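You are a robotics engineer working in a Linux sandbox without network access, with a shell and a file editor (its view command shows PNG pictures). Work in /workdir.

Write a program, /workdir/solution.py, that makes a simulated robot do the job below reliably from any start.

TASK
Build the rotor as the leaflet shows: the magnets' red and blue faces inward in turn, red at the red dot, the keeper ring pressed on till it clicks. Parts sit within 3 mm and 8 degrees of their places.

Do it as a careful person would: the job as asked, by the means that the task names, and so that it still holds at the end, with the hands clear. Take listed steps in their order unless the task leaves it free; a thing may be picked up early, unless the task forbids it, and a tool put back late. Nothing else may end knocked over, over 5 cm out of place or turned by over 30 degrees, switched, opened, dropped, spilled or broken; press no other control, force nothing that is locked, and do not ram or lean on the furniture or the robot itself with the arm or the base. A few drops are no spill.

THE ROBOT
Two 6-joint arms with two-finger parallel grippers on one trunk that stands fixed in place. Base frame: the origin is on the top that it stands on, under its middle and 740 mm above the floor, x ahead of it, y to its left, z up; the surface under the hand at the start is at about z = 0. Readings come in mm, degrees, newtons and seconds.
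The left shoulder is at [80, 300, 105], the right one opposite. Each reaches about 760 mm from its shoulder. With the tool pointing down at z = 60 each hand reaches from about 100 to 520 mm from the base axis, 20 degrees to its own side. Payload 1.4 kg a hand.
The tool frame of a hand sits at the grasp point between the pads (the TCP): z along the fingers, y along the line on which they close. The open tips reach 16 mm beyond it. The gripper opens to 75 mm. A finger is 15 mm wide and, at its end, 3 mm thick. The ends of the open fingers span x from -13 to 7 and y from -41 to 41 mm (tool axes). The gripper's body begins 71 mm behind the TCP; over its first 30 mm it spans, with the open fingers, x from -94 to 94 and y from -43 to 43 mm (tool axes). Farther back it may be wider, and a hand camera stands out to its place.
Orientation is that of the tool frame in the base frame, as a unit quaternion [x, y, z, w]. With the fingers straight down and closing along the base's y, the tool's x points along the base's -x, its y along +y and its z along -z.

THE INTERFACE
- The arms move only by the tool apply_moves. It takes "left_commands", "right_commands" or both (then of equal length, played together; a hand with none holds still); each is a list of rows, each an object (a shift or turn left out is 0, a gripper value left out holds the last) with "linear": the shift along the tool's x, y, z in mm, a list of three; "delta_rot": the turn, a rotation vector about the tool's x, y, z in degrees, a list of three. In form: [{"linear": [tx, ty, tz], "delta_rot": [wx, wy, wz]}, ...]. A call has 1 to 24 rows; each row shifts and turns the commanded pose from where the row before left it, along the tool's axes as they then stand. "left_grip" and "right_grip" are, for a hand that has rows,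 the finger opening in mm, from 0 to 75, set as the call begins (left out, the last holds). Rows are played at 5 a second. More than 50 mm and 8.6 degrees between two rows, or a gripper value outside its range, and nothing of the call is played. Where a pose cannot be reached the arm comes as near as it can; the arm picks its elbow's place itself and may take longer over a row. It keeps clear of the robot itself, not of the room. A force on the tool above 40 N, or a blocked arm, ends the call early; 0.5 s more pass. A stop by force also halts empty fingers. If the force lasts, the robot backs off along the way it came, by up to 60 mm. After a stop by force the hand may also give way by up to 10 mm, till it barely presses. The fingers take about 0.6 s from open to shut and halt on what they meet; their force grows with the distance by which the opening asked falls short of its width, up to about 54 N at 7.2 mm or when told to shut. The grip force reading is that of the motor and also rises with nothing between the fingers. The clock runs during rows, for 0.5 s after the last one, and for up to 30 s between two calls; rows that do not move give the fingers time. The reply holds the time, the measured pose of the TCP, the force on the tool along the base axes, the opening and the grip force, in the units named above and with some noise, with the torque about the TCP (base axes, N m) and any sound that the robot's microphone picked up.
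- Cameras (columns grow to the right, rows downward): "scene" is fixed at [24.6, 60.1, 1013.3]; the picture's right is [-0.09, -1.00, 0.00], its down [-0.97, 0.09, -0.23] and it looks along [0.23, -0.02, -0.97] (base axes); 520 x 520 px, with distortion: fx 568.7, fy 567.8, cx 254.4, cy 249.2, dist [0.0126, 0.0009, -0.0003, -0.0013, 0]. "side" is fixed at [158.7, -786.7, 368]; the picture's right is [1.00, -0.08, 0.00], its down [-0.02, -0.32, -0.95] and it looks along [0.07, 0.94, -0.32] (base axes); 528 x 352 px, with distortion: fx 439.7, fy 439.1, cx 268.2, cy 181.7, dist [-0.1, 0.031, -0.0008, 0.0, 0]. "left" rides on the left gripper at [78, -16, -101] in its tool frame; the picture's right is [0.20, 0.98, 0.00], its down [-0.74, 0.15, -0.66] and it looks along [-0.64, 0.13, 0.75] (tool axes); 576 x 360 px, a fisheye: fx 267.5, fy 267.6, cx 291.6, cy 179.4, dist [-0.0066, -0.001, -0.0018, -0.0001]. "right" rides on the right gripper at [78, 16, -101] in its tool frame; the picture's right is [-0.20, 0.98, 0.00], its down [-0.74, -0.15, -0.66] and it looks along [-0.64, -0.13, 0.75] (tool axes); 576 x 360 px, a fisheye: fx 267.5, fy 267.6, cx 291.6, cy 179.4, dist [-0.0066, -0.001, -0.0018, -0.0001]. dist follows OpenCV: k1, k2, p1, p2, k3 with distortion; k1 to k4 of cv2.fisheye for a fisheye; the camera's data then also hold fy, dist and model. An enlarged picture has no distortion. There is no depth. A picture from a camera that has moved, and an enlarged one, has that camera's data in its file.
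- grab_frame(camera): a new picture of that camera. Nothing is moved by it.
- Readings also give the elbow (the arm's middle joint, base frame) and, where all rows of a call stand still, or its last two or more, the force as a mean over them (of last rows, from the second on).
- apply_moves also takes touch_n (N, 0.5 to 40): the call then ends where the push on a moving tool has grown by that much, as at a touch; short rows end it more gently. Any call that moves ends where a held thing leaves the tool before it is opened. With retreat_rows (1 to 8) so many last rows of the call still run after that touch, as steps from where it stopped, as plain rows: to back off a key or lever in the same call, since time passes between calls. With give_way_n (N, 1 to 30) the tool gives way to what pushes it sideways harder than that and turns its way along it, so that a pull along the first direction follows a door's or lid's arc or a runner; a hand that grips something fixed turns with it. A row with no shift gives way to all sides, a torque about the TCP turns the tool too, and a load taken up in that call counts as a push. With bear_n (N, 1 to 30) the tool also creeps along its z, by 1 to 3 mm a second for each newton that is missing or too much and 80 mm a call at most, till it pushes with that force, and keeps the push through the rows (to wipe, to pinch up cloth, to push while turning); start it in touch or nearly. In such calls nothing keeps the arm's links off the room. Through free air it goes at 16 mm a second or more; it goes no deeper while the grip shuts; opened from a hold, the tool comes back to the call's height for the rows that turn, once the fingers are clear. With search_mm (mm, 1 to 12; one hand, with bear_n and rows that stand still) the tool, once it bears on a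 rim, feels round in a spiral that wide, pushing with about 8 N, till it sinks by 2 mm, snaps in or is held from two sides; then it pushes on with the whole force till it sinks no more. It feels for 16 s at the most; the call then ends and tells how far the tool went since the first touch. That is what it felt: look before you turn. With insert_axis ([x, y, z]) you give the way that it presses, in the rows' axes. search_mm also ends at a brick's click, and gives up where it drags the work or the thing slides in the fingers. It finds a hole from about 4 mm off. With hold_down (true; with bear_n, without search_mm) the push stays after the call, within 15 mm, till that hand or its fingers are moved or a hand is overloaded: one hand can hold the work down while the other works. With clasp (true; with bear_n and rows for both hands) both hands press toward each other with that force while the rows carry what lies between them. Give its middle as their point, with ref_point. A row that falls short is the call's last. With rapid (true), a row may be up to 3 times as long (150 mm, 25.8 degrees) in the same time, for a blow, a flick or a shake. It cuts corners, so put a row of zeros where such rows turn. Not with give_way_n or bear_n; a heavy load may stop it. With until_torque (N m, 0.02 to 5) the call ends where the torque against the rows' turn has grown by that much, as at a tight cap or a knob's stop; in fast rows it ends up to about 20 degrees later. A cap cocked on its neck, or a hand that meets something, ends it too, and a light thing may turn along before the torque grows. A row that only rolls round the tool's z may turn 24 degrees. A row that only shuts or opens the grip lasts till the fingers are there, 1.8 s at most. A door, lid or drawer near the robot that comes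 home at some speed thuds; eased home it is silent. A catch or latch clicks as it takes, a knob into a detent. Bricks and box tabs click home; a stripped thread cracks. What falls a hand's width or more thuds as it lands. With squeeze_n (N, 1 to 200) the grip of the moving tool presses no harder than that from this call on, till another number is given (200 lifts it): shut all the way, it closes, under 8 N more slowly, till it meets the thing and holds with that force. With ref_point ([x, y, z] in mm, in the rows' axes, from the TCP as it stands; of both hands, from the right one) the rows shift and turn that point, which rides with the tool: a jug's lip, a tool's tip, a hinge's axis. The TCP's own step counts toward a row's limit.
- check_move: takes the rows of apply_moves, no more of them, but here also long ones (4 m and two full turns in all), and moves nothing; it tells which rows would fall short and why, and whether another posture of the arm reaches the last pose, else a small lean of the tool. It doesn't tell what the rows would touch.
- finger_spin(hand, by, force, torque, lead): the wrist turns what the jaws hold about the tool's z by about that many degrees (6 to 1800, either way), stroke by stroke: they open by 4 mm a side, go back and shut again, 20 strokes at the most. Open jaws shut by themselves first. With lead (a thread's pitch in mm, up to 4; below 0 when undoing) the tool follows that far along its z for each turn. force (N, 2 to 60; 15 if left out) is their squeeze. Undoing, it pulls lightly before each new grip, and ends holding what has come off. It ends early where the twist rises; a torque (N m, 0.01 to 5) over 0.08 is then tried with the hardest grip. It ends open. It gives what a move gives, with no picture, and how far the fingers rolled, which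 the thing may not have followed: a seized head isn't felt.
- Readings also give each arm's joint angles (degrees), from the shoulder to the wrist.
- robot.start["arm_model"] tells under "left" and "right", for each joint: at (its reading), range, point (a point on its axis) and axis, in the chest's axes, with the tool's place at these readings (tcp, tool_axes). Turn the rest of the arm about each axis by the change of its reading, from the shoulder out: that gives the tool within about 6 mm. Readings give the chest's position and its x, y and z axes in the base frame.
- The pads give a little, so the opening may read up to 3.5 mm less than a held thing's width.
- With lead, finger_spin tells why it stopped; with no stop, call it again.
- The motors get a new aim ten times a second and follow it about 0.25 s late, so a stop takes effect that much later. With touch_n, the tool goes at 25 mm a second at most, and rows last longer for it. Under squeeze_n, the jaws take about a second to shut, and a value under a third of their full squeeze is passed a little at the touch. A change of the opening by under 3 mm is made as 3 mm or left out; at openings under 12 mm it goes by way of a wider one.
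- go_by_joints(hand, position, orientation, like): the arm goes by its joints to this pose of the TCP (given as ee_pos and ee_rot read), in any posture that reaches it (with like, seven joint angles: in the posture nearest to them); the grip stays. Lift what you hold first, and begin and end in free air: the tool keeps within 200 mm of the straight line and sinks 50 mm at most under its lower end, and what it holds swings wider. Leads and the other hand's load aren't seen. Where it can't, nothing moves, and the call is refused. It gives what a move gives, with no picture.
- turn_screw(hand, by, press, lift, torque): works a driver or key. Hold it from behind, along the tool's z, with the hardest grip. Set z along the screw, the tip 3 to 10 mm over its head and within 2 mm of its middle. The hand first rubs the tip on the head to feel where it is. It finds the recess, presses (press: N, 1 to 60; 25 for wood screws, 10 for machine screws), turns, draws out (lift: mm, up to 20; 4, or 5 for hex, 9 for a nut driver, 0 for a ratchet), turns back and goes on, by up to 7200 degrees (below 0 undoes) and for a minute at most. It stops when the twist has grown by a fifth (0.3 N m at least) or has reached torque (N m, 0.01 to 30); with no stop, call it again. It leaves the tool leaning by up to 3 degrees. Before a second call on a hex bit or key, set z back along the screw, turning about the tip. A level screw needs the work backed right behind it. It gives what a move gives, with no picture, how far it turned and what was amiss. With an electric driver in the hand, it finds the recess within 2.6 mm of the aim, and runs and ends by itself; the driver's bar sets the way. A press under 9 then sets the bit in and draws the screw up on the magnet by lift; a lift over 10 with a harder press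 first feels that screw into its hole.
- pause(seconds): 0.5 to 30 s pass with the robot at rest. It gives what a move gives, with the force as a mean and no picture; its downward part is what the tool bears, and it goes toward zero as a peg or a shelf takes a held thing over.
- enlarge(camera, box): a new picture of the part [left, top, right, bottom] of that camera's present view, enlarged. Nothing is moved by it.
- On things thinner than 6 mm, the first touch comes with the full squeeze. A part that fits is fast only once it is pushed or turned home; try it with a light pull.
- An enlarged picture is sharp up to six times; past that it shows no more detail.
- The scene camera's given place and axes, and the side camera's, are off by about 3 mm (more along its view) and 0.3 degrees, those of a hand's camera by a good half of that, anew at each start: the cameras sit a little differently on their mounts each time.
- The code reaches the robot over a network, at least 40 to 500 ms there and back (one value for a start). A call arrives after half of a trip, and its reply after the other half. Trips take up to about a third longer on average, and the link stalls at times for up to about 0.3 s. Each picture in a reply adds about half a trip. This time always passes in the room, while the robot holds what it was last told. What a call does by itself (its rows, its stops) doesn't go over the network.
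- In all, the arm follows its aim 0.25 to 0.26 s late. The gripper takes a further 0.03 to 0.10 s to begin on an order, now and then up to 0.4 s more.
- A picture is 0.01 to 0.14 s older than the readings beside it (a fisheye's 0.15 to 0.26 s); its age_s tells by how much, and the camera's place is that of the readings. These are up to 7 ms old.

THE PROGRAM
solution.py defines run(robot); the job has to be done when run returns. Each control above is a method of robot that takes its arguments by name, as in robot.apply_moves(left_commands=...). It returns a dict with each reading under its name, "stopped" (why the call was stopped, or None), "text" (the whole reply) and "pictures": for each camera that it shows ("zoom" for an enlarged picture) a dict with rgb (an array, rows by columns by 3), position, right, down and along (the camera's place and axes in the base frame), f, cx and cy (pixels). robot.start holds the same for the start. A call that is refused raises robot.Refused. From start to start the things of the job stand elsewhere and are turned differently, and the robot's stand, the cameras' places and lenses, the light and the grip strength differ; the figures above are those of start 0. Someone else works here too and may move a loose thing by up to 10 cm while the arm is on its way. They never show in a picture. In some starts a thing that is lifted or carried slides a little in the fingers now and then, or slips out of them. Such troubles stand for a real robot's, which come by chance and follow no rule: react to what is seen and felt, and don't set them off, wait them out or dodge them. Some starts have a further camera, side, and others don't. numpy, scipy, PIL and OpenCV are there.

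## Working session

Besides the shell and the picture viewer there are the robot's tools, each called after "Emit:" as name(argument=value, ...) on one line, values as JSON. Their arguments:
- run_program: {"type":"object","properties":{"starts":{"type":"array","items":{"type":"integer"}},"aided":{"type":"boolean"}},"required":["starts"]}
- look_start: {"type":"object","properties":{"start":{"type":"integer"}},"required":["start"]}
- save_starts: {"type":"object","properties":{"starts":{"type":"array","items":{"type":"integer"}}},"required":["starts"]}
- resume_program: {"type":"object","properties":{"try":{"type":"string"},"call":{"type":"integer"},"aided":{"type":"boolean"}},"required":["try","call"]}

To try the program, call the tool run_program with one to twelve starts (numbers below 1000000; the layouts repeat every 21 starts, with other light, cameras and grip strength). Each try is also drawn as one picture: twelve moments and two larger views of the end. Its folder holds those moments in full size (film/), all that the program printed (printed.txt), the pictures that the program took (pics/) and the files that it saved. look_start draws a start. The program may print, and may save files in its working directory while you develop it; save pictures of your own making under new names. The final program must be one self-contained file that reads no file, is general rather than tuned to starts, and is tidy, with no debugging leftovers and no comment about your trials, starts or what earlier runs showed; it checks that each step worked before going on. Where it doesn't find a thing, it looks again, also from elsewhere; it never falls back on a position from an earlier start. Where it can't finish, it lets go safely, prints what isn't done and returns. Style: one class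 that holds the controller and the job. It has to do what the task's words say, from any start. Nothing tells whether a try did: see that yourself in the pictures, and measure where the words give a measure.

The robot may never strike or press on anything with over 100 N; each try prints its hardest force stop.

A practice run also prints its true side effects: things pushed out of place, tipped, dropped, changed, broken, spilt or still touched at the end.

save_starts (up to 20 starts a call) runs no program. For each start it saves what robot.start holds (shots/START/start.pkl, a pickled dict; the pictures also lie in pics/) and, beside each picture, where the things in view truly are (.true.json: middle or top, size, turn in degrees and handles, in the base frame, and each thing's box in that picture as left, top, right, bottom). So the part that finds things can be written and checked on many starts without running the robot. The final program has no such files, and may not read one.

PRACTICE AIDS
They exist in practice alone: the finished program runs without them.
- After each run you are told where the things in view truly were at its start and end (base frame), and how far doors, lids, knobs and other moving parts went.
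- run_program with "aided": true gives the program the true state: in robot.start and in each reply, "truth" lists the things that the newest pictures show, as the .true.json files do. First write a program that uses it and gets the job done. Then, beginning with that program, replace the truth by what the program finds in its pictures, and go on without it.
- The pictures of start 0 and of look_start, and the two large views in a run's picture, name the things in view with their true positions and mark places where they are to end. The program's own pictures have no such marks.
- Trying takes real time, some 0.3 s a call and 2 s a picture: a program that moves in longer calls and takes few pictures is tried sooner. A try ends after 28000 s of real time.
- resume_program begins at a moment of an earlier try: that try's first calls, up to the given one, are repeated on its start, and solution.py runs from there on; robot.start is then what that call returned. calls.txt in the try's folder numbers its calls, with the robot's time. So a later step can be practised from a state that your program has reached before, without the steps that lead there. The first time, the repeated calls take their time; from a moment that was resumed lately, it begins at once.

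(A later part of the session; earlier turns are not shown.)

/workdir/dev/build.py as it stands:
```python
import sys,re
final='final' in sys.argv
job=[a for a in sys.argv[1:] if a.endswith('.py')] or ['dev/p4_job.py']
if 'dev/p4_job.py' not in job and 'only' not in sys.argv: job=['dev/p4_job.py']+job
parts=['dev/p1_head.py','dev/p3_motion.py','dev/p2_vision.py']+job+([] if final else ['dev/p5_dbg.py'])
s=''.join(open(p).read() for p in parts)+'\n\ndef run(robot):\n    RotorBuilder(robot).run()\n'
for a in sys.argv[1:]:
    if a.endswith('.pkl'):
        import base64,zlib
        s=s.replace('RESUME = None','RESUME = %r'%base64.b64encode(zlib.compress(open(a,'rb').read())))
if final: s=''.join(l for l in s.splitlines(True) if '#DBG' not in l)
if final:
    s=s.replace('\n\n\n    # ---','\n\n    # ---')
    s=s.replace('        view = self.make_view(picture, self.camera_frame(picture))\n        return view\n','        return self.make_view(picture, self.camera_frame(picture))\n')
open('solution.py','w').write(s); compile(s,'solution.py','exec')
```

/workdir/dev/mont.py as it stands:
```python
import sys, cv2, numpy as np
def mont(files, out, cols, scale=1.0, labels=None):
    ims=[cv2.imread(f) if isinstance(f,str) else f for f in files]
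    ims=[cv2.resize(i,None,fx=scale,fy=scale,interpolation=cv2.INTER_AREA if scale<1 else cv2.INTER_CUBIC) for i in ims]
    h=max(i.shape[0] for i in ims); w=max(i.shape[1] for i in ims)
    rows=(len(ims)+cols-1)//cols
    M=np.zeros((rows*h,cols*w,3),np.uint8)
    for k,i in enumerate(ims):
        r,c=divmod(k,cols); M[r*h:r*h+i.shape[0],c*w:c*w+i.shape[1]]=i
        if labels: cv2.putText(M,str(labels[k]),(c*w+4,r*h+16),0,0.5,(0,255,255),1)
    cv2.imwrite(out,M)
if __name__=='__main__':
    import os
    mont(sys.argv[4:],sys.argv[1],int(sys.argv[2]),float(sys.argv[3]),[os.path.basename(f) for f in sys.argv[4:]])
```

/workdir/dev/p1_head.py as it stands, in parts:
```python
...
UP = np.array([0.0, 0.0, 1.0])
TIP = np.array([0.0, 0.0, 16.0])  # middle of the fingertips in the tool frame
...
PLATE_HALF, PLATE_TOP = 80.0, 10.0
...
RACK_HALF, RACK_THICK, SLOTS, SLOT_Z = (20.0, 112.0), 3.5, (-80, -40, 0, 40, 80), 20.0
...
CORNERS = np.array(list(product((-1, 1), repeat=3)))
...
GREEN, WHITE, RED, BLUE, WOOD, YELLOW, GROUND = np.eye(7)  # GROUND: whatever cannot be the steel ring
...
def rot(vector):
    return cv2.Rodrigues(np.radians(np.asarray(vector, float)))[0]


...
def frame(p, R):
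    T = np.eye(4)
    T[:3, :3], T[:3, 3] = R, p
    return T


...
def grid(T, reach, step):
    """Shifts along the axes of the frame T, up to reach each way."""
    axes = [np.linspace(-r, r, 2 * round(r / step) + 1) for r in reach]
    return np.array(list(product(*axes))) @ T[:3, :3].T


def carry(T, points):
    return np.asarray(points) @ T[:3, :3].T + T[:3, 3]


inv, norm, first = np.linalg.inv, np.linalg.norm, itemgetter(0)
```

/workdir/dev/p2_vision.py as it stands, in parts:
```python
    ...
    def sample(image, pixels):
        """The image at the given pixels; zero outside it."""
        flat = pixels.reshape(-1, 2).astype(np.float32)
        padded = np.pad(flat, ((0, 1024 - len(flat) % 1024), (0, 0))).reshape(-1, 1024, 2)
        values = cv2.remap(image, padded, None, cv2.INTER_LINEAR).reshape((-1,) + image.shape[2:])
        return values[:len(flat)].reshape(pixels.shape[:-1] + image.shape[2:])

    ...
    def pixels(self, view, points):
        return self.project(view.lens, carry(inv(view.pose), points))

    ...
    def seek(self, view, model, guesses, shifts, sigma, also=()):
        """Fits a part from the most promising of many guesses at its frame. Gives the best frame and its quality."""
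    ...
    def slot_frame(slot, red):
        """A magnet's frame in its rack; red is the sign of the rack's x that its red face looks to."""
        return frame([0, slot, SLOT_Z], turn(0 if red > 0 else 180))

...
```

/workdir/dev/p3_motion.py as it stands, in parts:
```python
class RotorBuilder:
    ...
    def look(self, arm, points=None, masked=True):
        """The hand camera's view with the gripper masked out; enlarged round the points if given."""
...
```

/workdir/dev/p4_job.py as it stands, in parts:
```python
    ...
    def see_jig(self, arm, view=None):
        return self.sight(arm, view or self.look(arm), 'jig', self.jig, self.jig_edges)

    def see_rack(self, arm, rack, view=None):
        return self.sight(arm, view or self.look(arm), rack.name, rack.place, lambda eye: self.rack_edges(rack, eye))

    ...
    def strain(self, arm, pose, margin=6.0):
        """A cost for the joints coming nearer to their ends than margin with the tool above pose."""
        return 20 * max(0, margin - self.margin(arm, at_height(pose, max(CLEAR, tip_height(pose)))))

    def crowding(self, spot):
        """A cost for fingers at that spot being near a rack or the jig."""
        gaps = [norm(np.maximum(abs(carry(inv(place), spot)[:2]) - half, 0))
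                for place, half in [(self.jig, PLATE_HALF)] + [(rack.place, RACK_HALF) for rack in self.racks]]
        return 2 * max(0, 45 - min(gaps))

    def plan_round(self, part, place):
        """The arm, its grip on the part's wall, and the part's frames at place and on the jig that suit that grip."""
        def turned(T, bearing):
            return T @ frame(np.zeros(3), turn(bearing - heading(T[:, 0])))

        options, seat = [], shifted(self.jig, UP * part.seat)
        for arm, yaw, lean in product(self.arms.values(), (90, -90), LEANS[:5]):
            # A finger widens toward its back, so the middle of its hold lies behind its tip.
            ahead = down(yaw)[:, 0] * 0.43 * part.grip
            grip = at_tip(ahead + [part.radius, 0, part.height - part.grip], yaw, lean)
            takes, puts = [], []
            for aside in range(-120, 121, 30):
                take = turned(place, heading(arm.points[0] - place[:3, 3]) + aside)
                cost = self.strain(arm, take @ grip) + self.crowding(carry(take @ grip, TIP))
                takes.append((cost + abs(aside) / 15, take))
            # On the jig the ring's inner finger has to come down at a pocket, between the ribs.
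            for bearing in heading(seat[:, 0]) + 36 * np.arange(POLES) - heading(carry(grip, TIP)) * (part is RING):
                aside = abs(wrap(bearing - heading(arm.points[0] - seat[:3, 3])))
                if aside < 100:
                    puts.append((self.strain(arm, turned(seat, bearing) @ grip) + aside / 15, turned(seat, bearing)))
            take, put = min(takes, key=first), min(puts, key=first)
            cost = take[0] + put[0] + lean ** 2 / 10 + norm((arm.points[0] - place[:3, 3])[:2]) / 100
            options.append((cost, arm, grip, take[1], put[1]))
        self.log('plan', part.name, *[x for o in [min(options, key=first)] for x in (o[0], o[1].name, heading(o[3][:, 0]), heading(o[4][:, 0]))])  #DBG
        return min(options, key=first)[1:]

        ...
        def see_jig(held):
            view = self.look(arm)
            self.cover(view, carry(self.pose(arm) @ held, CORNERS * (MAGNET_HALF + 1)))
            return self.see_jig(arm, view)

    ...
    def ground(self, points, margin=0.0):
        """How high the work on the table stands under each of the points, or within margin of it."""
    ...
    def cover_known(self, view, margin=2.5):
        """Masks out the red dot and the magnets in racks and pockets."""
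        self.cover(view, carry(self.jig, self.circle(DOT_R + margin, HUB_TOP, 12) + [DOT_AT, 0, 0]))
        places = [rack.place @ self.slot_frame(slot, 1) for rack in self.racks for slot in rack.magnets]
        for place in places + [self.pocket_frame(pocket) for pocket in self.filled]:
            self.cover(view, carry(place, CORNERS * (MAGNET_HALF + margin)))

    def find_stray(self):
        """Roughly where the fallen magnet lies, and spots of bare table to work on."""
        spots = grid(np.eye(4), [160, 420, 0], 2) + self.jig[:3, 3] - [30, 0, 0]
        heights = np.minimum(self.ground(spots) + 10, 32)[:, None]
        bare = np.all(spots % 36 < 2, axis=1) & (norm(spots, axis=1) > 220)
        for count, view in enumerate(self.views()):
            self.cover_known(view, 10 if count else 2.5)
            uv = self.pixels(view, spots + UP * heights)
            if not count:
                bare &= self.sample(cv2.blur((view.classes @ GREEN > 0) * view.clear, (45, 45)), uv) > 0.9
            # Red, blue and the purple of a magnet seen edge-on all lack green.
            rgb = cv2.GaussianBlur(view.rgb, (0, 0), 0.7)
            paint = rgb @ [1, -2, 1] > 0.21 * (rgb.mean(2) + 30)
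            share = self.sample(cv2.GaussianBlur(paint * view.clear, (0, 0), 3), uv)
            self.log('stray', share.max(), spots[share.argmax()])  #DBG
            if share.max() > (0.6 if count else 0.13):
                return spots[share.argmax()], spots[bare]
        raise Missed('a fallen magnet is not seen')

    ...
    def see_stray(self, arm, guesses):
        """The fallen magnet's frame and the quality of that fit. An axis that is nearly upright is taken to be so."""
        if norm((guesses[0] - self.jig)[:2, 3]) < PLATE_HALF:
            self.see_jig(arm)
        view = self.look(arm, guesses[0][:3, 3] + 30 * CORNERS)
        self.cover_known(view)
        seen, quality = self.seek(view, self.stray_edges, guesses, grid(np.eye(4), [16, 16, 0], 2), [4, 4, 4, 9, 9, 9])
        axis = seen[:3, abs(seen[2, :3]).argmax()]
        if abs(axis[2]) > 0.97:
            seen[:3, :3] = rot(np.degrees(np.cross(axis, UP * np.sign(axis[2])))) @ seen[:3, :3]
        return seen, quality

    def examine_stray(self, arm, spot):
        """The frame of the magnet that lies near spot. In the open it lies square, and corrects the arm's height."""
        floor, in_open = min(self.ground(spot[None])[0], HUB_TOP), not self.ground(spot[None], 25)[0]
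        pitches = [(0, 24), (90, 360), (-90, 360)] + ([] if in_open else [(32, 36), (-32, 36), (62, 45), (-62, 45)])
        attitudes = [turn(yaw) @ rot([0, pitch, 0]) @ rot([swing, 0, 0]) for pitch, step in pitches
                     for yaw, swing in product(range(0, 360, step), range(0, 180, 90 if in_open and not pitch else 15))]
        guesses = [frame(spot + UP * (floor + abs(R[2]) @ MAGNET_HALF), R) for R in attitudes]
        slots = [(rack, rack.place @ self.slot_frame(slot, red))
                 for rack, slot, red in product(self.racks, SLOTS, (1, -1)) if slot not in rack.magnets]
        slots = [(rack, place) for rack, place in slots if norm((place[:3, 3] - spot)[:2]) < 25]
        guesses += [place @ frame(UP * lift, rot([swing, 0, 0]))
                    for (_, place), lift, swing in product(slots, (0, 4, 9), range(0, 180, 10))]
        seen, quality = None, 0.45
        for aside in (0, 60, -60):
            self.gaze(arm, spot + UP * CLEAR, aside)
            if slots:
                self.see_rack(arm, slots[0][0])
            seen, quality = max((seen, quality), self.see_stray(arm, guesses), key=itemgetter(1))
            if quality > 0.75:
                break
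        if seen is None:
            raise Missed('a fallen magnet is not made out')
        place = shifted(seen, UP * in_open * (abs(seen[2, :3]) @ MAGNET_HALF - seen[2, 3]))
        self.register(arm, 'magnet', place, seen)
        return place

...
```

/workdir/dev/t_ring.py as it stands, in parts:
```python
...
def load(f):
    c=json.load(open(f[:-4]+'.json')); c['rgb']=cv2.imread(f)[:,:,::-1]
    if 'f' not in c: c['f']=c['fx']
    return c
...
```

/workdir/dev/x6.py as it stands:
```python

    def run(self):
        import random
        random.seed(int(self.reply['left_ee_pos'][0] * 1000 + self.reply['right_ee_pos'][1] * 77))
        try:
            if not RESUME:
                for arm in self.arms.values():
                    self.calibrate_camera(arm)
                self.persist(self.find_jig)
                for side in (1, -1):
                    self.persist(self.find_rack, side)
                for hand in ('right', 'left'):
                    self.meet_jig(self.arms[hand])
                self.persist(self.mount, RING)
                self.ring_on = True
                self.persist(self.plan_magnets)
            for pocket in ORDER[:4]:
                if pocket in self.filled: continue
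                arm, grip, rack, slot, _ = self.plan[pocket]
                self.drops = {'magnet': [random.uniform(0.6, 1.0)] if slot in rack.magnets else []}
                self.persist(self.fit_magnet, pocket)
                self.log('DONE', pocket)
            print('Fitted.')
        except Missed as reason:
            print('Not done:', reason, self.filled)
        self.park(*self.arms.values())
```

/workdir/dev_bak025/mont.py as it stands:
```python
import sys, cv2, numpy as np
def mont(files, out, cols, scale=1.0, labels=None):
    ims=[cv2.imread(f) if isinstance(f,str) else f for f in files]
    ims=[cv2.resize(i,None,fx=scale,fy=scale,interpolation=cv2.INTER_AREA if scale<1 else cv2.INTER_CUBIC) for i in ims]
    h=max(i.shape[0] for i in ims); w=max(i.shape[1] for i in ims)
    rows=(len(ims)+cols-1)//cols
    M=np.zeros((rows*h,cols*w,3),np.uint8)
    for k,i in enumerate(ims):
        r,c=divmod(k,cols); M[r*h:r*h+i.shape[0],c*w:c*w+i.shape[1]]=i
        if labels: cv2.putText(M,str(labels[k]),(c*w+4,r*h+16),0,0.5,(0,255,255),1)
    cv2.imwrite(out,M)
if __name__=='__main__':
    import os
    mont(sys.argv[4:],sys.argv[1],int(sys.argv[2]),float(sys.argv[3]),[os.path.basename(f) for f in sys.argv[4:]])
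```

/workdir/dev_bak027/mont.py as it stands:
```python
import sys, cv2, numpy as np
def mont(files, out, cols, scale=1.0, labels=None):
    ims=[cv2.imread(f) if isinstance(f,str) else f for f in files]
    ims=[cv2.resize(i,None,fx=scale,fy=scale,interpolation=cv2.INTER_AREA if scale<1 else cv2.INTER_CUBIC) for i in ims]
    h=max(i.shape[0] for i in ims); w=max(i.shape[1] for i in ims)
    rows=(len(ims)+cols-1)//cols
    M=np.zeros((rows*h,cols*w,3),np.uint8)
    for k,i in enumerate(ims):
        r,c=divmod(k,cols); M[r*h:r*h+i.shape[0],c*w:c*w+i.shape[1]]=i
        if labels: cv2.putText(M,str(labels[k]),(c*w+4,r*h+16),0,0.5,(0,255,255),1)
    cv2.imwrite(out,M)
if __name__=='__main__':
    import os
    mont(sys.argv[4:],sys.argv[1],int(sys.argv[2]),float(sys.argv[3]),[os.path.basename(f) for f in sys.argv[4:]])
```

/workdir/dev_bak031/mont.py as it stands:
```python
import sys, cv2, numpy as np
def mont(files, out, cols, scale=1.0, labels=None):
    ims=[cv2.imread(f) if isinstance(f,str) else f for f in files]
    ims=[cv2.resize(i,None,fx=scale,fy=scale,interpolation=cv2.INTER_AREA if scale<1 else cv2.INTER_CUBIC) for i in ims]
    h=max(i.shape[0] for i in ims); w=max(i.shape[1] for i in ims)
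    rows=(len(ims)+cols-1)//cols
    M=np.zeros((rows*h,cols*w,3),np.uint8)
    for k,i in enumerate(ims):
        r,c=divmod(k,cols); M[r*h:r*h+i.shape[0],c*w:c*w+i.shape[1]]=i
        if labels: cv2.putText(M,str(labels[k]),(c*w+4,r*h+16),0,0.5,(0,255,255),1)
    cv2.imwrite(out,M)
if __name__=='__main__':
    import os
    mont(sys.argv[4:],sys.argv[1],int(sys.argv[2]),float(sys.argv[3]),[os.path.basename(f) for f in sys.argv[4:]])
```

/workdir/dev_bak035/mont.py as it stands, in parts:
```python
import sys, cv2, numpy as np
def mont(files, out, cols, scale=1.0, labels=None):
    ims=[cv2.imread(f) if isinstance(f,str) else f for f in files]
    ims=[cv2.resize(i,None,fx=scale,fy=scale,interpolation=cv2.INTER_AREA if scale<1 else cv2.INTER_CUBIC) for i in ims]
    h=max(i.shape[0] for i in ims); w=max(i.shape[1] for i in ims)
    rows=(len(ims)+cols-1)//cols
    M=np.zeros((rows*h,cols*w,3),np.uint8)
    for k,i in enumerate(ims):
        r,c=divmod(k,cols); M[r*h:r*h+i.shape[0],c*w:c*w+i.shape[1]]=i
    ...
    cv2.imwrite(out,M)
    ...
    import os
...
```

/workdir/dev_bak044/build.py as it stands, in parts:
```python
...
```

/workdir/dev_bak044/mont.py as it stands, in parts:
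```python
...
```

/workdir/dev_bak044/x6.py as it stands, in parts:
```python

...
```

Emit:
run_program(starts=[16,7,12,88,3,20], aided=true)

```text
start 16: the program ran to its end; ended at 1387 s after 1097 calls; force stops 0; side effects: none; picture: runs/045_start16/film.png
truly, at the start (base frame, mm): steel rotor ring middle [379.0, 251.0, 15.0], turned -97.0 degrees; rotor magnet middle [235.0, 335.0, 20.0], turned -90.0 degrees; rotor magnet middle [235.0, 295.0, 20.0], turned -90.0 degrees; rotor magnet middle [235.0, 255.0, 20.0], turned 90.0 degrees; rotor magnet middle [235.0, 215.0, 20.0], turned -90.0 degrees; rotor magnet middle [235.0, 175.0, 20.0], turned 90.0 degrees; rotor magnet middle [235.0, -115.0, 20.0], turned 90.0 degrees; rotor magnet middle [235.0, -155.0, 20.0], turned 90.0 degrees; rotor magnet middle [235.0, -195.0, 20.0], turned -90.0 degrees; rotor magnet middle [235.0, -235.0, 20.0], turned 90.0 degrees; rotor magnet middle [235.0, -275.0, 20.0], turned -90.0 degrees; keeper ring middle [350.0, -258.0, 6.0], turned 123.0 degrees; leaflet middle [618.0, -4.0, 133.0], turned -102.0 degrees
truly, at the end (base frame, mm): 
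Not done: the fingers did not close on the part {0, 2, 4}

start 7: the program ran to its end; ended at 615 s after 419 calls; force stops 0; side effects: none; picture: runs/045_start7/film.png
truly, at the start (base frame, mm): steel rotor ring middle [405.0, 254.0, 15.0], turned -159.0 degrees; rotor magnet middle [235.0, 335.0, 20.0], turned -90.0 degrees; rotor magnet middle [235.0, 295.0, 20.0], turned -90.0 degrees; rotor magnet middle [235.0, 255.0, 20.0], turned 90.0 degrees; rotor magnet middle [235.0, 215.0, 20.0], turned -90.0 degrees; rotor magnet middle [235.0, 175.0, 20.0], turned 90.0 degrees; rotor magnet middle [235.0, -115.0, 20.0], turned 90.0 degrees; rotor magnet middle [235.0, -155.0, 20.0], turned 90.0 degrees; rotor magnet middle [235.0, -195.0, 20.0], turned -90.0 degrees; rotor magnet middle [235.0, -235.0, 20.0], turned 90.0 degrees; rotor magnet middle [235.0, -275.0, 20.0], turned -90.0 degrees; keeper ring middle [393.0, -185.0, 6.0], turned 82.0 degrees; leaflet middle [637.0, 61.0, 133.0], turned -79.0 degrees
truly, at the end (base frame, mm): 
Fitted.

start 12: the program ran to its end; ended at 794 s after 454 calls; force stops 0; side effects: none; picture: runs/045_start12/film.png
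truly, at the start (base frame, mm): steel rotor ring middle [357.0, 422.0, 15.0], turned 172.0 degrees; rotor magnet middle [235.0, 435.0, 20.0], turned -90.0 degrees; rotor magnet middle [235.0, 395.0, 20.0], turned -90.0 degrees; rotor magnet middle [235.0, 355.0, 20.0], turned 90.0 degrees; rotor magnet middle [235.0, 315.0, 20.0], turned -90.0 degrees; rotor magnet middle [235.0, 275.0, 20.0], turned 90.0 degrees; rotor magnet middle [235.0, -15.0, 20.0], turned 90.0 degrees; rotor magnet middle [235.0, -55.0, 20.0], turned 90.0 degrees; rotor magnet middle [235.0, -95.0, 20.0], turned -90.0 degrees; rotor magnet middle [235.0, -135.0, 20.0], turned 90.0 degrees; rotor magnet middle [235.0, -175.0, 20.0], turned -90.0 degrees; keeper ring middle [356.0, -85.0, 6.0], turned -46.0 degrees; leaflet middle [618.0, 14.0, 133.0], turned -90.0 degrees
truly, at the end (base frame, mm): steel rotor ring middle [320.0, 130.0, 25.0], turned 120.0 degrees; rotor magnet middle [235.0, 435.0, 20.0], turned -90.0 degrees; rotor magnet middle [235.0, 395.0, 20.0], turned -90.0 degrees; rotor magnet middle [282.0, 157.0, 25.0], turned 54.0 degrees; rotor magnet middle [335.0, 176.0, 25.0], turned -18.0 degrees; rotor magnet middle [368.0, 130.0, 25.0], turned -90.0 degrees; rotor magnet middle [235.0, -15.0, 20.0], turned 90.0 degrees; rotor magnet middle [235.0, -55.0, 20.0], turned 90.0 degrees; rotor magnet middle [235.0, -95.0, 20.0], turned -90.0 degrees; rotor magnet middle [235.0, -135.0, 20.0], turned 90.0 degrees; rotor magnet middle [282.0, 103.0, 25.0], turned 126.0 degrees; keeper ring middle [356.0, -85.0, 6.0], turned -46.0 degrees; long axle middle [235.0, -865.0, 101.0], turned -90.0 degrees; planet carrier middle [-5.0, -830.0, 19.0], turned -90.0 degrees; rotor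 bell middle [235.0, -950.0, 34.0], turned -90.0 degrees
Fitted.

start 88: the program ran to its end; ended at 699 s after 447 calls; force stops 0; side effects: none; picture: runs/045_start88/film.png
truly, at the start (base frame, mm): steel rotor ring middle [405.0, 173.0, 15.0], turned 76.0 degrees; rotor magnet middle [235.0, 285.0, 20.0], turned -90.0 degrees; rotor magnet middle [235.0, 245.0, 20.0], turned -90.0 degrees; rotor magnet middle [235.0, 205.0, 20.0], turned 90.0 degrees; rotor magnet middle [235.0, 165.0, 20.0], turned -90.0 degrees; rotor magnet middle [235.0, 125.0, 20.0], turned 90.0 degrees; rotor magnet middle [235.0, -165.0, 20.0], turned 90.0 degrees; rotor magnet middle [235.0, -205.0, 20.0], turned 90.0 degrees; rotor magnet middle [235.0, -245.0, 20.0], turned -90.0 degrees; rotor magnet middle [235.0, -285.0, 20.0], turned 90.0 degrees; rotor magnet middle [235.0, -325.0, 20.0], turned -90.0 degrees; keeper ring middle [383.0, -213.0, 6.0], turned 154.0 degrees; leaflet middle [627.0, -52.0, 133.0], turned -82.0 degrees
truly, at the end (base frame, mm): 
Fitted.

start 3: the program ran to its end; ended at 1111 s after 650 calls; force stops 0; side effects: none; picture: runs/045_start3/film.png
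truly, at the start (base frame, mm): steel rotor ring middle [393.0, 279.0, 15.0], turned 171.0 degrees; rotor magnet middle [235.0, 385.0, 20.0], turned -90.0 degrees; rotor magnet middle [235.0, 345.0, 20.0], turned -90.0 degrees; rotor magnet middle [235.0, 305.0, 20.0], turned 90.0 degrees; rotor magnet middle [235.0, 265.0, 20.0], turned -90.0 degrees; rotor magnet middle [235.0, 225.0, 20.0], turned 90.0 degrees; rotor magnet middle [235.0, -65.0, 20.0], turned 90.0 degrees; rotor magnet middle [235.0, -105.0, 20.0], turned 90.0 degrees; rotor magnet middle [235.0, -145.0, 20.0], turned -90.0 degrees; rotor magnet middle [235.0, -185.0, 20.0], turned 90.0 degrees; rotor magnet middle [235.0, -225.0, 20.0], turned -90.0 degrees; keeper ring middle [384.0, -113.0, 6.0], turned 59.0 degrees; leaflet middle [641.0, -6.0, 133.0], turned -81.0 degrees
truly, at the end (base frame, mm): steel rotor ring middle [320.0, 80.0, 25.0], turned 132.0 degrees; rotor magnet middle [235.0, 385.0, 20.0], turned -90.0 degrees; rotor magnet middle [235.0, 345.0, 20.0], turned -90.0 degrees; rotor magnet middle [282.0, 108.0, 25.0], turned 54.0 degrees; rotor magnet middle [335.0, 125.0, 25.0], turned -19.0 degrees; rotor magnet middle [367.0, 80.0, 25.0], turned 90.0 degrees; rotor magnet middle [235.0, -65.0, 20.0], turned 90.0 degrees; rotor magnet middle [235.0, -105.0, 20.0], turned 90.0 degrees; rotor magnet middle [235.0, -145.0, 20.0], turned -90.0 degrees; rotor magnet middle [235.0, -185.0, 20.0], turned 90.0 degrees; rotor magnet middle [282.0, 52.0, 25.0], turned 127.0 degrees; keeper ring middle [384.0, -113.0, 6.0], turned 59.0 degrees; long axle middle [235.0, -915.0, 101.0], turned -90.0 degrees
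Fitted.

start 20: the program ran to its end; ended at 370 s after 217 calls; force stops 0; side effects: none; picture: runs/045_start20/film.png
truly, at the start (base frame, mm): steel rotor ring middle [423.0, 237.0, 15.0], turned -161.0 degrees; rotor magnet middle [235.0, 335.0, 20.0], turned -90.0 degrees; rotor magnet middle [235.0, 295.0, 20.0], turned -90.0 degrees; rotor magnet middle [235.0, 255.0, 20.0], turned 90.0 degrees; rotor magnet middle [235.0, 215.0, 20.0], turned -90.0 degrees; rotor magnet middle [235.0, 175.0, 20.0], turned 90.0 degrees; rotor magnet middle [235.0, -115.0, 20.0], turned 90.0 degrees; rotor magnet middle [235.0, -155.0, 20.0], turned 90.0 degrees; rotor magnet middle [235.0, -195.0, 20.0], turned -90.0 degrees; rotor magnet middle [235.0, -235.0, 20.0], turned 90.0 degrees; rotor magnet middle [235.0, -275.0, 20.0], turned -90.0 degrees; keeper ring middle [400.0, -209.0, 6.0], turned 75.0 degrees; leaflet middle [652.0, 43.0, 133.0], turned -95.0 degrees
truly, at the end (base frame, mm): steel rotor ring middle [320.0, 30.0, 25.0], turned 165.0 degrees; rotor magnet middle [235.0, 335.0, 20.0], turned -90.0 degrees; rotor magnet middle [235.0, 295.0, 20.0], turned -90.0 degrees; rotor magnet middle [235.0, 255.0, 20.0], turned 90.0 degrees; rotor magnet middle [344.0, 386.0, 15.0], turned 1.0 degrees; rotor magnet middle [235.0, 175.0, 20.0], turned 90.0 degrees; rotor magnet middle [235.0, -115.0, 20.0], turned 90.0 degrees; rotor magnet middle [235.0, -155.0, 20.0], turned 90.0 degrees; rotor magnet middle [235.0, -195.0, 20.0], turned -90.0 degrees; rotor magnet middle [235.0, -235.0, 20.0], turned 90.0 degrees; rotor magnet middle [235.0, -275.0, 20.0], turned -90.0 degrees; keeper ring middle [400.0, -209.0, 6.0], turned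 75.0 degrees
Not done: a fallen magnet is not made out set()
```

```bash
cd /workdir && for s in 16 20; do echo == $s; grep -E "STRAY|seek|TRUTH stray rotor|MISSED|DONE|DROP" runs/045_start$s/log.txt | cut -c1-200 | tail -42; done
```

```text
== 16
[  613 p106] STRAY at [361.1 326.1   2.5] [-100.   -0.   -0.] w 24.00 tool [361.  318.1   1.4] -90.29 38.00 put [397.4 326.8  20. ] 45.00 52.00
[  623 p107] seek 0.84 [365.6 327.3   6.3] [-99.7  -7.6  -2.6]
[  672 p109] seek 0.97 [402.1 330.   11.3] [ -0.1   2.8 100. ] 0.97 [402.1 330.   11.3] [ -0.1   2.8 100. ]
[  672 p110]    TRUTH stray rotor m [407.0, 321.0, 15.0] yaw -47.00 tilt 180 [0.0, 30.0]
[  672 p110] STRAY at [402.1 330.   15. ] [ -0.   0. 100.] w 5.00 tool [402.1 330.   23.5] -46.65 0.00 put
[  677 p111] seek 1.00 [403.9 328.5  14.5] [ -0.3   2.5 100. ]
[  706 p120] DONE 4
[  729 p122] DROP magnet 0.76
[  732 p122] MISSED dropped on purpose
[  756 p131] seek 1.00 [ 309.8 -127.    14.5] [  0.6 100.    0.1] 1.00 [ 309.9 -127.    14.5] [  0.6 100.    0. ]
[  756 p132]    TRUTH stray rotor m [298.0, -131.0, 12.0] yaw 106.00 tilt 90 [0.0, 24.0]
[  756 p132] STRAY at [ 309.8 -127.    12. ] [  0. 100.   0.] w 30.00 tool [ 309.8 -127.    15. ] 15.80 0.00 put [ 324.6 -358.    15. ] -45.00 0.00
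[  763 p133] seek 0.86 [ 311.3 -127.9   10.5] [  0.6 100.   -0.2]
[  798 p135] seek 0.38 [ 334.4 -349.8   12.5] [-0.4 99.9  3.6] 0.61 [ 329.6 -352.8   14.7] [11.3  2.5 99.3]
[  802 p136] seek 0.69 [ 332.  -349.9   12.7] [14.4 98.7 -6.9] 0.75 [ 330.5 -350.6   16.6] [15.  -4.4 98.8]
[  807 p137] seek 0.15 [ 332.1 -341.6   11.4] [ -0.4 100.    0.2] 0.23 [ 330.  -318.    14.6] [-10.2  16.3  98.1]
[  807 p138] STRAY at [ 330.5 -350.6   15. ] [  0.1  -0.  100. ] w 5.00 tool [ 330.5 -350.6   23.5] 45.21 0.04 put
[  814 p139] seek 0.63 [ 328.8 -351.8   14.9] [10.   3.2 99.4]
[  908 p186] MISSED a magnet does not go into its pocket
[  941 p195] seek 0.61 [ 331.2 -353.3   13.7] [10.9  2.2 99.4] 0.61 [ 330.3 -352.9   15.2] [11.4  2.5 99.3]
[  944 p196] seek 0.61 [ 325.  -349.6   16.5] [-2.5 -4.6 99.9] 0.76 [ 331.5 -349.4   16.6] [15.4 -2.9 98.8]
[  944 p197] STRAY at [ 331.5 -349.4   15. ] [  0.1  -0.  100. ] w 5.00 tool [ 331.5 -349.4   23.5] 45.60 0.04 put
[  948 p198] seek 0.72 [ 328.9 -352.8   15.9] [11.2 -1.7 99.4]
[ 1058 p254] MISSED a magnet does not go into its pocket
[ 1092 p263] seek 0.26 [ 336.6 -321.8   15.4] [  0.2  -1.  100. ] 0.34 [ 333.9 -349.3   12.2] [-1.  99.9  3.4]
[ 1096 p264] seek 0.77 [ 329.6 -350.9   16.2] [15.7 -1.8 98.8] 0.79 [ 324.9 -352.8   16.4] [ 2.8  3.9 99.9]
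[ 1096 p265]    TRUTH stray rotor m [311.0, -342.0, 12.0] yaw 135.00 tilt 90 [0.0, 24.0]
[ 1096 p265] STRAY at [ 324.9 -352.8   15. ] [  0.   0. 100.] w 5.00 tool [ 324.9 -352.8   23.5] 46.33 0.00 put
[ 1099 p266] seek 0.54 [ 326.1 -354.4   17.1] [11.  -9.7 98.9]
[ 1203 p317] MISSED a magnet does not go into its pocket
[ 1238 p326] seek 0.61 [ 329.  -351.8   15.3] [11.2  2.4 99.3] 0.61 [ 329.8 -352.1   13.8] [10.7  2.2 99.4]
[ 1242 p327] seek 0.78 [ 325.6 -350.2   16.5] [ 2.7  4.2 99.9] 0.78 [ 325.9 -350.1   15.5] [ 2.6  4.5 99.9]
[ 1242 p328] STRAY at [ 325.6 -350.2   15. ] [  0.   0. 100.] w 5.00 tool [ 325.6 -350.2   23.5] 47.26 0.00 put
[ 1245 p329] seek 0.71 [ 328.4 -352.    15.5] [12.2 -2.  99.2]
[ 1329 p369] MISSED a magnet is not seated in its pocket
[ 1355 p379] seek 0.43 [286.   10.6  43.5] [ 14.5  41.4 -89.9] 0.58 [287.8   9.8  38.8] [-48.5  -0.2  87.4]
[ 1360 p381] seek 0.47 [292.8   2.5  44.5] [-5.2 63.5 77.1] 0.47 [287.8   9.6  39.4] [-1.6 95.7 28.9]
[ 1366 p383] seek 0.47 [282.6  17.   42.5] [-1.  81.9 57.4] 0.56 [285.   15.1  43.5] [  4.4  56.3 -82.5]
[ 1366 p384]    TRUTH stray rotor m [284.0, 2.0, 31.0] yaw -64.00 tilt 129 [12.0, 50.0]
[ 1366 p384] STRAY at [287.8   9.8  38.8] [-48.5  -0.2  87.4] w 24.00 tool [283.8   6.7  44.2] 36.95 0.00 put [ 285.  -361.6   19.7] 44.76 0.00
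[ 1373 p386] seek 0.08 [288.1  16.3  38.4] [-47.7   0.6  87.9]
[ 1379 p386] MISSED the fingers did not close on the part
== 20
[   37 p10] seek 0.69 [419.6 223.   -4.1] [-12.8 -12.1  98.4] 0.91 [421.  225.   -6.7] [ 2.7 -3.6 99.9]
[  102 p20] DROP magnet 0.68
[  105 p20] MISSED dropped on purpose
[  130 p29] seek 0.51 [325.9 137.7   9.5] [87.5 -5.  48.2] 0.54 [326.1 134.6  11.7] [ 55.   82.1 -15.6]
[  137 p30] seek 0.46 [328.1 129.7   8.8] [ 94.4  13.1 -30.2] 0.48 [326.4 127.5  17.8] [55.9 36.3 74.6]
[  146 p31] seek 0.49 [330.4 146.9  17.7] [57.6 44.1 68.8] 1.00 [331.1 136.6  -6.6] [99.9 -0.7 -3.1]
[  146 p32]    TRUTH stray rotor m [340.0, 127.0, 3.0] yaw 6.00 tilt 90 [0.0, 5.0]
[  146 p32] STRAY at [331.1 136.6  -6.6] [100.  -0.  -0.] w 24.00 tool [330.3 144.6  -7.7] 95.65 38.00 put [325.3 398.4  20. ] 90.00 52.00
[  162 p33] seek 0.91 [317.2 119.9  -8. ] [99.9 -4.4 -2.8]
[  217 p35] seek 0.20 [338.4 379.3  12.4] [ 7.5 99.7  2.3] 0.21 [349.2 379.5   2.4] [100.   -0.   -2.2]
[  222 p36] seek 0.25 [339.8 382.8   2.3] [-99.9   0.2   5.1] 0.27 [340.4 383.9   2. ] [-99.8  -5.7  -1.1]
[  228 p37] seek 0.22 [336.2 379.3  12.6] [  0.1 100.   -0.4] 0.22 [331.6 380.5  15.5] [  0.6   0.6 100. ]
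[  228 p37] MISSED a fallen magnet is not made out
[  251 p46] seek 0.18 [346.4 384.2   2. ] [100.    0.8  -2.4] 0.24 [344.9 381.2  12.6] [ 2.3 99.8  5. ]
[  255 p47] seek 0.19 [339.3 385.5   2.6] [100.   -0.5   0.2] 0.25 [341.3 384.8   2.8] [-99.9   4.5   0.7]
[  261 p48] seek 0.17 [335.1 382.   12.6] [ 3.2 99.9 -1. ] 0.20 [329.5 383.9  14.8] [  0.2  -0.4 100. ]
[  261 p48] MISSED a fallen magnet is not made out
[  285 p57] seek 0.10 [354.  384.5   2.8] [99.9 -3.6 -1.3] 0.18 [346.4 383.    2. ] [100.    0.7  -2.2]
[  289 p58] seek 0.20 [338.4 384.8   2.3] [100.    0.2  -2.1] 0.27 [341.5 383.4   2. ] [-99.8   6.7  -0.9]
[  295 p59] seek 0.20 [335.2 382.1  12.6] [  1.9 100.   -1.1] 0.21 [330.  383.6  14.3] [ 6.1 -4.  99.7]
[  295 p59] MISSED a fallen magnet is not made out
[  319 p68] seek 0.20 [334.  379.8  13. ] [ 2.6 99.8  5.9] 0.26 [343.8 380.4   2.7] [99.8  0.  -6.5]
[  324 p69] seek 0.25 [337.9 382.7   2.2] [-99.9   0.3   4.9] 0.26 [338.7 385.7   2.2] [-99.9  -5.2   0.1]
[  330 p70] seek 0.18 [331.5 379.4  15.4] [ -0.3   0.6 100. ] 0.20 [329.3 384.1  14.6] [ -0.6  -0.2 100. ]
[  330 p70] MISSED a fallen magnet is not made out
[  354 p79] seek 0.18 [346.4 383.7   2.7] [100.    0.8  -1.3] 0.25 [346.  380.7  12.1] [ 1.  99.9  4.7]
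[  358 p80] seek 0.25 [341.4 382.1   2.2] [100.    2.5  -1.7] 0.27 [341.7 384.2   3.7] [-99.9   4.2   2.1]
[  364 p81] seek 0.18 [335.3 381.2  12.9] [ -1.4 100.   -0.6] 0.20 [329.6 383.5  15. ] [ -0.1  -0.2 100. ]
[  364 p81] MISSED a fallen magnet is not made out
```

```bash
cd /workdir && for s in 16 7 12 88 3 20; do echo == $s; grep -E "STRAY|MISSED|DONE|DROP" runs/045_start$s/log.txt | awk '{ if ($0 ~ /STRAY/) {match($0,/w [0-9]+/); printf "S%s ", substr($0,RSTART+2,RLENGTH-2)} else if ($0 ~ /purpose/) {} else if ($0 ~ /MISSED/) printf "M "; else if ($0 ~ /DONE/) printf "| "; }'; echo; done
```

```text
== 16
S30 S5 S24 S5 | S24 S24 S5 | S30 S24 S5 | S30 S5 M S5 M S5 M S5 M S24 M 
== 7
S24 S24 S5 | S5 | S5 | S24 S24 S5 | 
== 12
S5 | S30 S24 S5 | S24 S24 S5 | S5 | 
== 88
S24 M S30 S24 S5 | S5 | S5 | S30 S24 S5 | 
== 3
S24 S24 S5 | S24 S24 S5 | S24 M S5 M S30 M S30 S24 S5 | S24 S24 S5 | 
== 20
S24 M M M M M 
```

```bash
cd /workdir && python3 - <<'E'
import sys;sys.path.insert(0,'dev')
import cv2,glob
from mont import mont
fs=['runs/045_start20/fit_%03d_5.jpg'%k for k in (35,36,37)]+['runs/045_start16/fit_%03d_5.jpg'%k for k in (135,136,137)]
ims=[cv2.resize(cv2.imread(f),(400,400)) for f in fs]
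mont(ims,'dev/m.png',3,1,[f[-22:] for f in fs])
E
grep -nE "p3[1-7]\]" runs/045_start20/log.txt | grep -vE " fit |try|STEP" | cut -c1-190 | tail -42
```

```text
187:[  162 p33] seek 0.91 [317.2 119.9  -8. ] [99.9 -4.4 -2.8]
188:[  162 p33] register [13.9 16.7  1.4] [0. 0. 0.]
189:[  165 p33]   mv l 4 tip [331.1 145.   17.1] tilt [-37.8  -3.9] yaw 95.4 w 34.90 F [2.0, 0.6, -0.6] 
191:[  167 p33]   mv l 8 tip [329.4 144.8  -3.7] tilt [-38.   -3.5] yaw 96.0 w 34.90 F [-0.9, 3.5, 7.9] 
192:[  169 p33]   mv l 6 tip [329.4 144.7  -3.8] tilt [-37.9  -3.5] yaw 96.0 w 22.70 F [-0.2, 0.8, 4.7] 
193:[  172 p33]   mv l 13 tip [327.6 145.4  75.6] tilt [-37.9  -3.5] yaw 96.1 w 22.70 F [1.3, -0.3, -1.4] 
194:[  177 p33]   mv l 18 tip [321.7 397.   75.2] tilt [51.9 -0. ] yaw 88.9 w 22.70 F [-0.5, 0.0, 1.3] 
195:[  179 p33]   mv l 5 tip [320.8 398.2  40.7] tilt [51.8  0.2] yaw 89.2 w 22.70 F [1.0, -1.1, 1.8] 
197:[  180 p33]   mv l 2 tip [320.8 397.7  40.8] tilt [51.9  0.2] yaw 88.7 w 22.70 F [-0.7, 0.0, -0.3] 
199:[  181 p33]   mv l 2 tip [325.8 398.6  45.1] tilt [52.1 -0.2] yaw 90.5 w 22.70 F [0.6, -1.1, -0.6] 
201:[  182 p33]   mv l 2 tip [325.7 397.3  43.5] tilt [51.8  0.1] yaw 90.4 w 22.70 F [-0.3, 0.2, 1.2] 
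203:[  183 p33]   mv l 2 tip [323.7 399.1  40.1] tilt [52.1  0. ] yaw 89.4 w 22.70 F [-0.4, 0.3, -0.4] 
205:[  185 p33]   mv l 2 tip [324.6 397.7  36.9] tilt [51.8  0.1] yaw 90.0 w 22.70 F [0.2, 0.4, 0.3] 
207:[  186 p33]   mv l 2 tip [324.5 399.1  36.6] tilt [52.1 -0.1] yaw 89.1 w 22.70 F [0.5, -1.5, 0.3] 
209:[  187 p33]   mv l 2 tip [324.1 397.3  33.3] tilt [51.7  0.1] yaw 89.4 w 22.70 F [0.5, -0.3, 0.7] 
211:[  188 p33]   mv l 2 tip [324.6 399.2  31.7] tilt [52.2  0.2] yaw 89.6 w 22.70 F [2.7, -1.6, 1.1] 
213:[  189 p33]   mv l 2 tip [323.9 397.3  29.6] tilt [51.6  0.1] yaw 89.5 w 22.70 F [1.3, 0.6, -0.6] 
215:[  191 p33]   mv l 2 tip [325.9 398.7  28.3] tilt [52.2  0.1] yaw 89.7 w 22.70 F [-0.2, 0.4, 1.4] 
217:[  192 p33]   mv l 2 tip [323.8 397.6  25.6] tilt [51.6  0.1] yaw 89.5 w 22.70 F [0.9, -0.9, -0.3] 
219:[  193 p33]   mv l 2 tip [324.7 398.7  24.1] tilt [52.2  0. ] yaw 90.3 w 22.70 F [0.2, -0.5, 1.4] 
221:[  194 p33]   mv l 2 tip [323.6 397.5  21.2] tilt [51.6  0.3] yaw 89.3 w 22.70 F [-1.0, 0.5, 0.0] 
223:[  195 p33]   mv l 2 tip [326.  397.8  21.4] tilt [51.9  0.1] yaw 90.4 w 22.70 F [0.5, 0.6, 1.7] 
225:[  196 p33]   mv l 2 tip [323.9 398.2  18.1] tilt [52. -0.] yaw 89.8 w 22.70 F [-0.5, -0.5, 1.0] 
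227:[  198 p33]   mv l 2 tip [325.4 398.4  15.5] tilt [52.  0.] yaw 89.9 w 22.70 F [-1.4, 0.5, 0.7] 
229:[  199 p33]   mv l 2 tip [325.8 398.6  14.8] tilt [51.9  0. ] yaw 90.4 w 22.70 F [0.3, -0.8, 1.5] 
231:[  200 p33]   mv l 2 tip [326.3 397.7  15.1] tilt [52.2 -0.2] yaw 90.0 w 22.70 F [-0.7, -0.1, 2.9] 
233:[  201 p33]   mv l 2 tip [325.8 398.5  14.8] tilt [52.3 -0.2] yaw 89.6 w 22.70 F [0.2, -1.0, 4.6] 
235:[  203 p33]   mv l 4 tip [325.  398.4  13. ] tilt [52.2 -0. ] yaw 89.1 w 38.80 F [0.5, -1.0, 1.7] 
236:[  205 p33]   mv l 8 tip [326.1 398.1  79.5] tilt [52.2 -0.3] yaw 89.1 w 38.80 F [0.1, 0.0, -2.1] 
237:[  211 p33]   mv l 34 tip [268.2 487.8 118.2] tilt [10.9  8.9] yaw 57.3 w 38.80 F [-4.0, -3.5, -3.0] 
238:[  214 p33]   mv l 10 tip [253.  512.4 127.7] tilt [2.7 2.1] yaw 48.0 w 38.80 F [-1.4, -2.5, -1.3]  !!left hand out of reach, approached as far as the arm can: row 8 (row 8: joint 4 at i
239:[  214 p34] stray 0.60 [345.3 397.3   0. ]
240:[  217 p34]   mv l 7 tip [348.6 399.6  75.6] tilt [-0.1  0.2] yaw 18.7 w 74.60 F [-2.7, -1.4, -0.3] 
247:[  217 p35] seek 0.20 [338.4 379.3  12.4] [ 7.5 99.7  2.3] 0.21 [349.2 379.5   2.4] [100.   -0.   -2.2]
248:[  222 p35]   mv l 12 tip [345.8 399.3  74.7] tilt [ 5.  -1.1] yaw 79.2 w 74.60 F [2.4, 0.3, 0.7] 
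255:[  222 p36] seek 0.25 [339.8 382.8   2.3] [-99.9   0.2   5.1] 0.27 [340.4 383.9   2. ] [-99.8  -5.7  -1.1]
256:[  228 p36]   mv l 21 tip [347.1 398.   74.8] tilt [-3.1 -4.2] yaw -41.1 w 74.60 F [2.8, 0.6, 1.1] 
263:[  228 p37] seek 0.22 [336.2 379.3  12.6] [  0.1 100.   -0.4] 0.22 [331.6 380.5  15.5] [  0.6   0.6 100. ]
264:[  228 p37] MISSED a fallen magnet is not made out
265:[  228 p37] STATE missed 123
266:[  230 p37]   mv l 4 tip [347.1 398.   74.7] tilt [-3.1 -4.2] yaw -41.1 w 74.60 F [2.4, 0.8, 1.6] 
267:[  232 p37]   mv l 9 tip [235.4 222.6  65.6] tilt [-7.5 -0.3] yaw -90.2 w 30.10 F [2.1, -0.5, 1.1] 
```

View /workdir/dev/m.png

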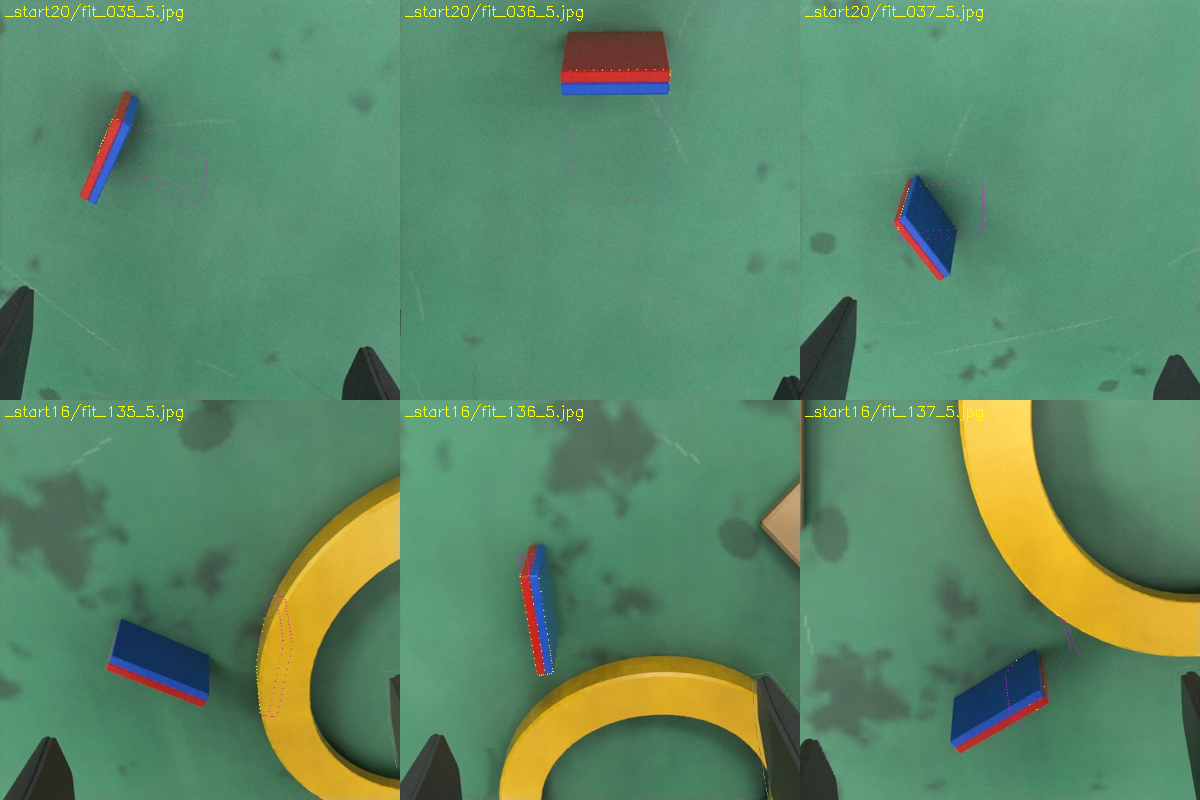

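```bash
cd /workdir && cat > dev/ed.py <<'E'
def edit(p,*pairs):
    s=open(p).read()
    for a,b in pairs:
        assert s.count(a)==1,(s.count(a),a)
        s=s.replace(a,b)
    open(p,'w').write(s)
E
python3 - <<'E'
import sys; sys.path.insert(0,'dev')
from ed import edit
edit('dev/p4_job.py',
('''    def crowding(self, spot):
        """A cost for fingers at that spot being near a rack or the jig."""
        gaps = [norm(np.maximum(abs(carry(inv(place), spot)[:2]) - half, 0))
                for place, half in [(self.jig, PLATE_HALF)] + [(rack.place, RACK_HALF) for rack in self.racks]]
        return 2 * max(0, 45 - min(gaps))
''','''    def gaps(self, spot):
        """How far that spot is from each rack and, last, from the jig."""
        return [norm(np.maximum(abs(carry(inv(place), spot)[:2]) - half, 0))
                for place, half in [(rack.place, RACK_HALF) for rack in self.racks] + [(self.jig, PLATE_HALF)]]
'''),
('''self.strain(arm, take @ grip) + self.crowding(carry(take @ grip, TIP))''',
 '''self.strain(arm, take @ grip) + 2 * max(0, 45 - min(self.gaps(carry(take @ grip, TIP))))'''),
('''    def find_stray(self):
''','''    def paint(self, view, points, spread):
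        """The share of a magnet's paint round each point: red, blue and, seen edge-on, purple all lack green."""
        rgb = cv2.GaussianBlur(view.rgb, (0, 0), 0.7)
        painted = rgb @ [1, -2, 1] > 0.21 * (rgb.mean(2) + 30)
        return self.sample(cv2.GaussianBlur(painted * view.clear, (0, 0), spread), self.pixels(view, points))

    def find_stray(self):
'''),
('''        heights = np.minimum(self.ground(spots) + 10, 32)[:, None]
''','''        raised = spots + UP * np.minimum(self.ground(spots) + 10, 32)[:, None]
'''),
('''            uv = self.pixels(view, spots + UP * heights)
            if not count:
                bare &= self.sample(cv2.blur((view.classes @ GREEN > 0) * view.clear, (45, 45)), uv) > 0.9
            # Red, blue and the purple of a magnet seen edge-on all lack green.
            rgb = cv2.GaussianBlur(view.rgb, (0, 0), 0.7)
            paint = rgb @ [1, -2, 1] > 0.21 * (rgb.mean(2) + 30)
            share = self.sample(cv2.GaussianBlur(paint * view.clear, (0, 0), 3), uv)
''','''            if not count:
                green = cv2.blur((view.classes @ GREEN > 0) * view.clear, (45, 45))
                bare &= self.sample(green, self.pixels(view, raised)) > 0.9
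            share = self.paint(view, raised, 3)
'''),
('''        if norm((guesses[0] - self.jig)[:2, 3]) < PLATE_HALF:
            self.see_jig(arm)
        view = self.look(arm, guesses[0][:3, 3] + 30 * CORNERS)
        self.cover_known(view)
        seen, quality = self.seek(view, self.stray_edges, guesses, grid(np.eye(4), [16, 16, 0], 2), [4, 4, 4, 9, 9, 9])
''','''        spot, reach = guesses[0][:3, 3], 40
        gap, rack = min(zip(self.gaps(spot), self.racks + [None]), key=first)
        if gap < 35 and (self.see_rack(arm, rack) if rack else self.see_jig(arm)):
            reach = 16
        view = self.look(arm, spot + (22 + reach / 2) * CORNERS)
        self.cover_known(view)
        shifts = grid(np.eye(4), [reach, reach, 0], 2)
        share = self.paint(view, spot + shifts, 25)
        seen, quality = self.seek(view, self.stray_edges, guesses, shifts[share >= 0.15 * share.max()],
                                  [4, 4, 4, 9, 9, 9])
'''),
('''        slots = [(rack, rack.place @ self.slot_frame(slot, red))
                 for rack, slot, red in product(self.racks, SLOTS, (1, -1)) if slot not in rack.magnets]
        slots = [(rack, place) for rack, place in slots if norm((place[:3, 3] - spot)[:2]) < 25]
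        guesses += [place @ frame(UP * lift, rot([swing, 0, 0]))
                    for (_, place), lift, swing in product(slots, (0, 4, 9), range(0, 180, 10))]
''','''        slots = [rack.place @ self.slot_frame(slot, red)
                 for rack, slot, red in product(self.racks, SLOTS, (1, -1)) if slot not in rack.magnets]
        guesses += [slot @ frame(UP * lift, rot([swing, 0, 0]))
                    for slot, lift, swing in product(slots, (0, 4, 9), range(0, 180, 10))
                    if norm((slot[:3, 3] - spot)[:2]) < 25]
'''),
('''            if slots:
                self.see_rack(arm, slots[0][0])
''',''),
('''            if quality > 0.75:
                break
        if seen is None:''','''            if quality > 0.85:
                break
        if seen is None:'''),
)
E
python3 dev/build.py dev/x6.py && python3 - <<'E'
import cv2,json,glob
f=sorted(glob.glob('runs/045_start20/pics/*zoom*.png'))[-1]; print(f,cv2.imread(f).shape,json.load(open(f[:-4]+'.json')))
E
```

```text
runs/045_start20/pics/246_zoom.png (576, 576, 3) {'position': [288.6, 461.5, 199.4], 'right': [0.5062, 0.8572, -0.0955], 'down': [0.665, -0.3173, 0.6762], 'along': [0.5493, -0.4058, -0.7306], 'f': 803.8, 'cx': 305.6, 'cy': 607.1, 'age_s': 0.242}
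```

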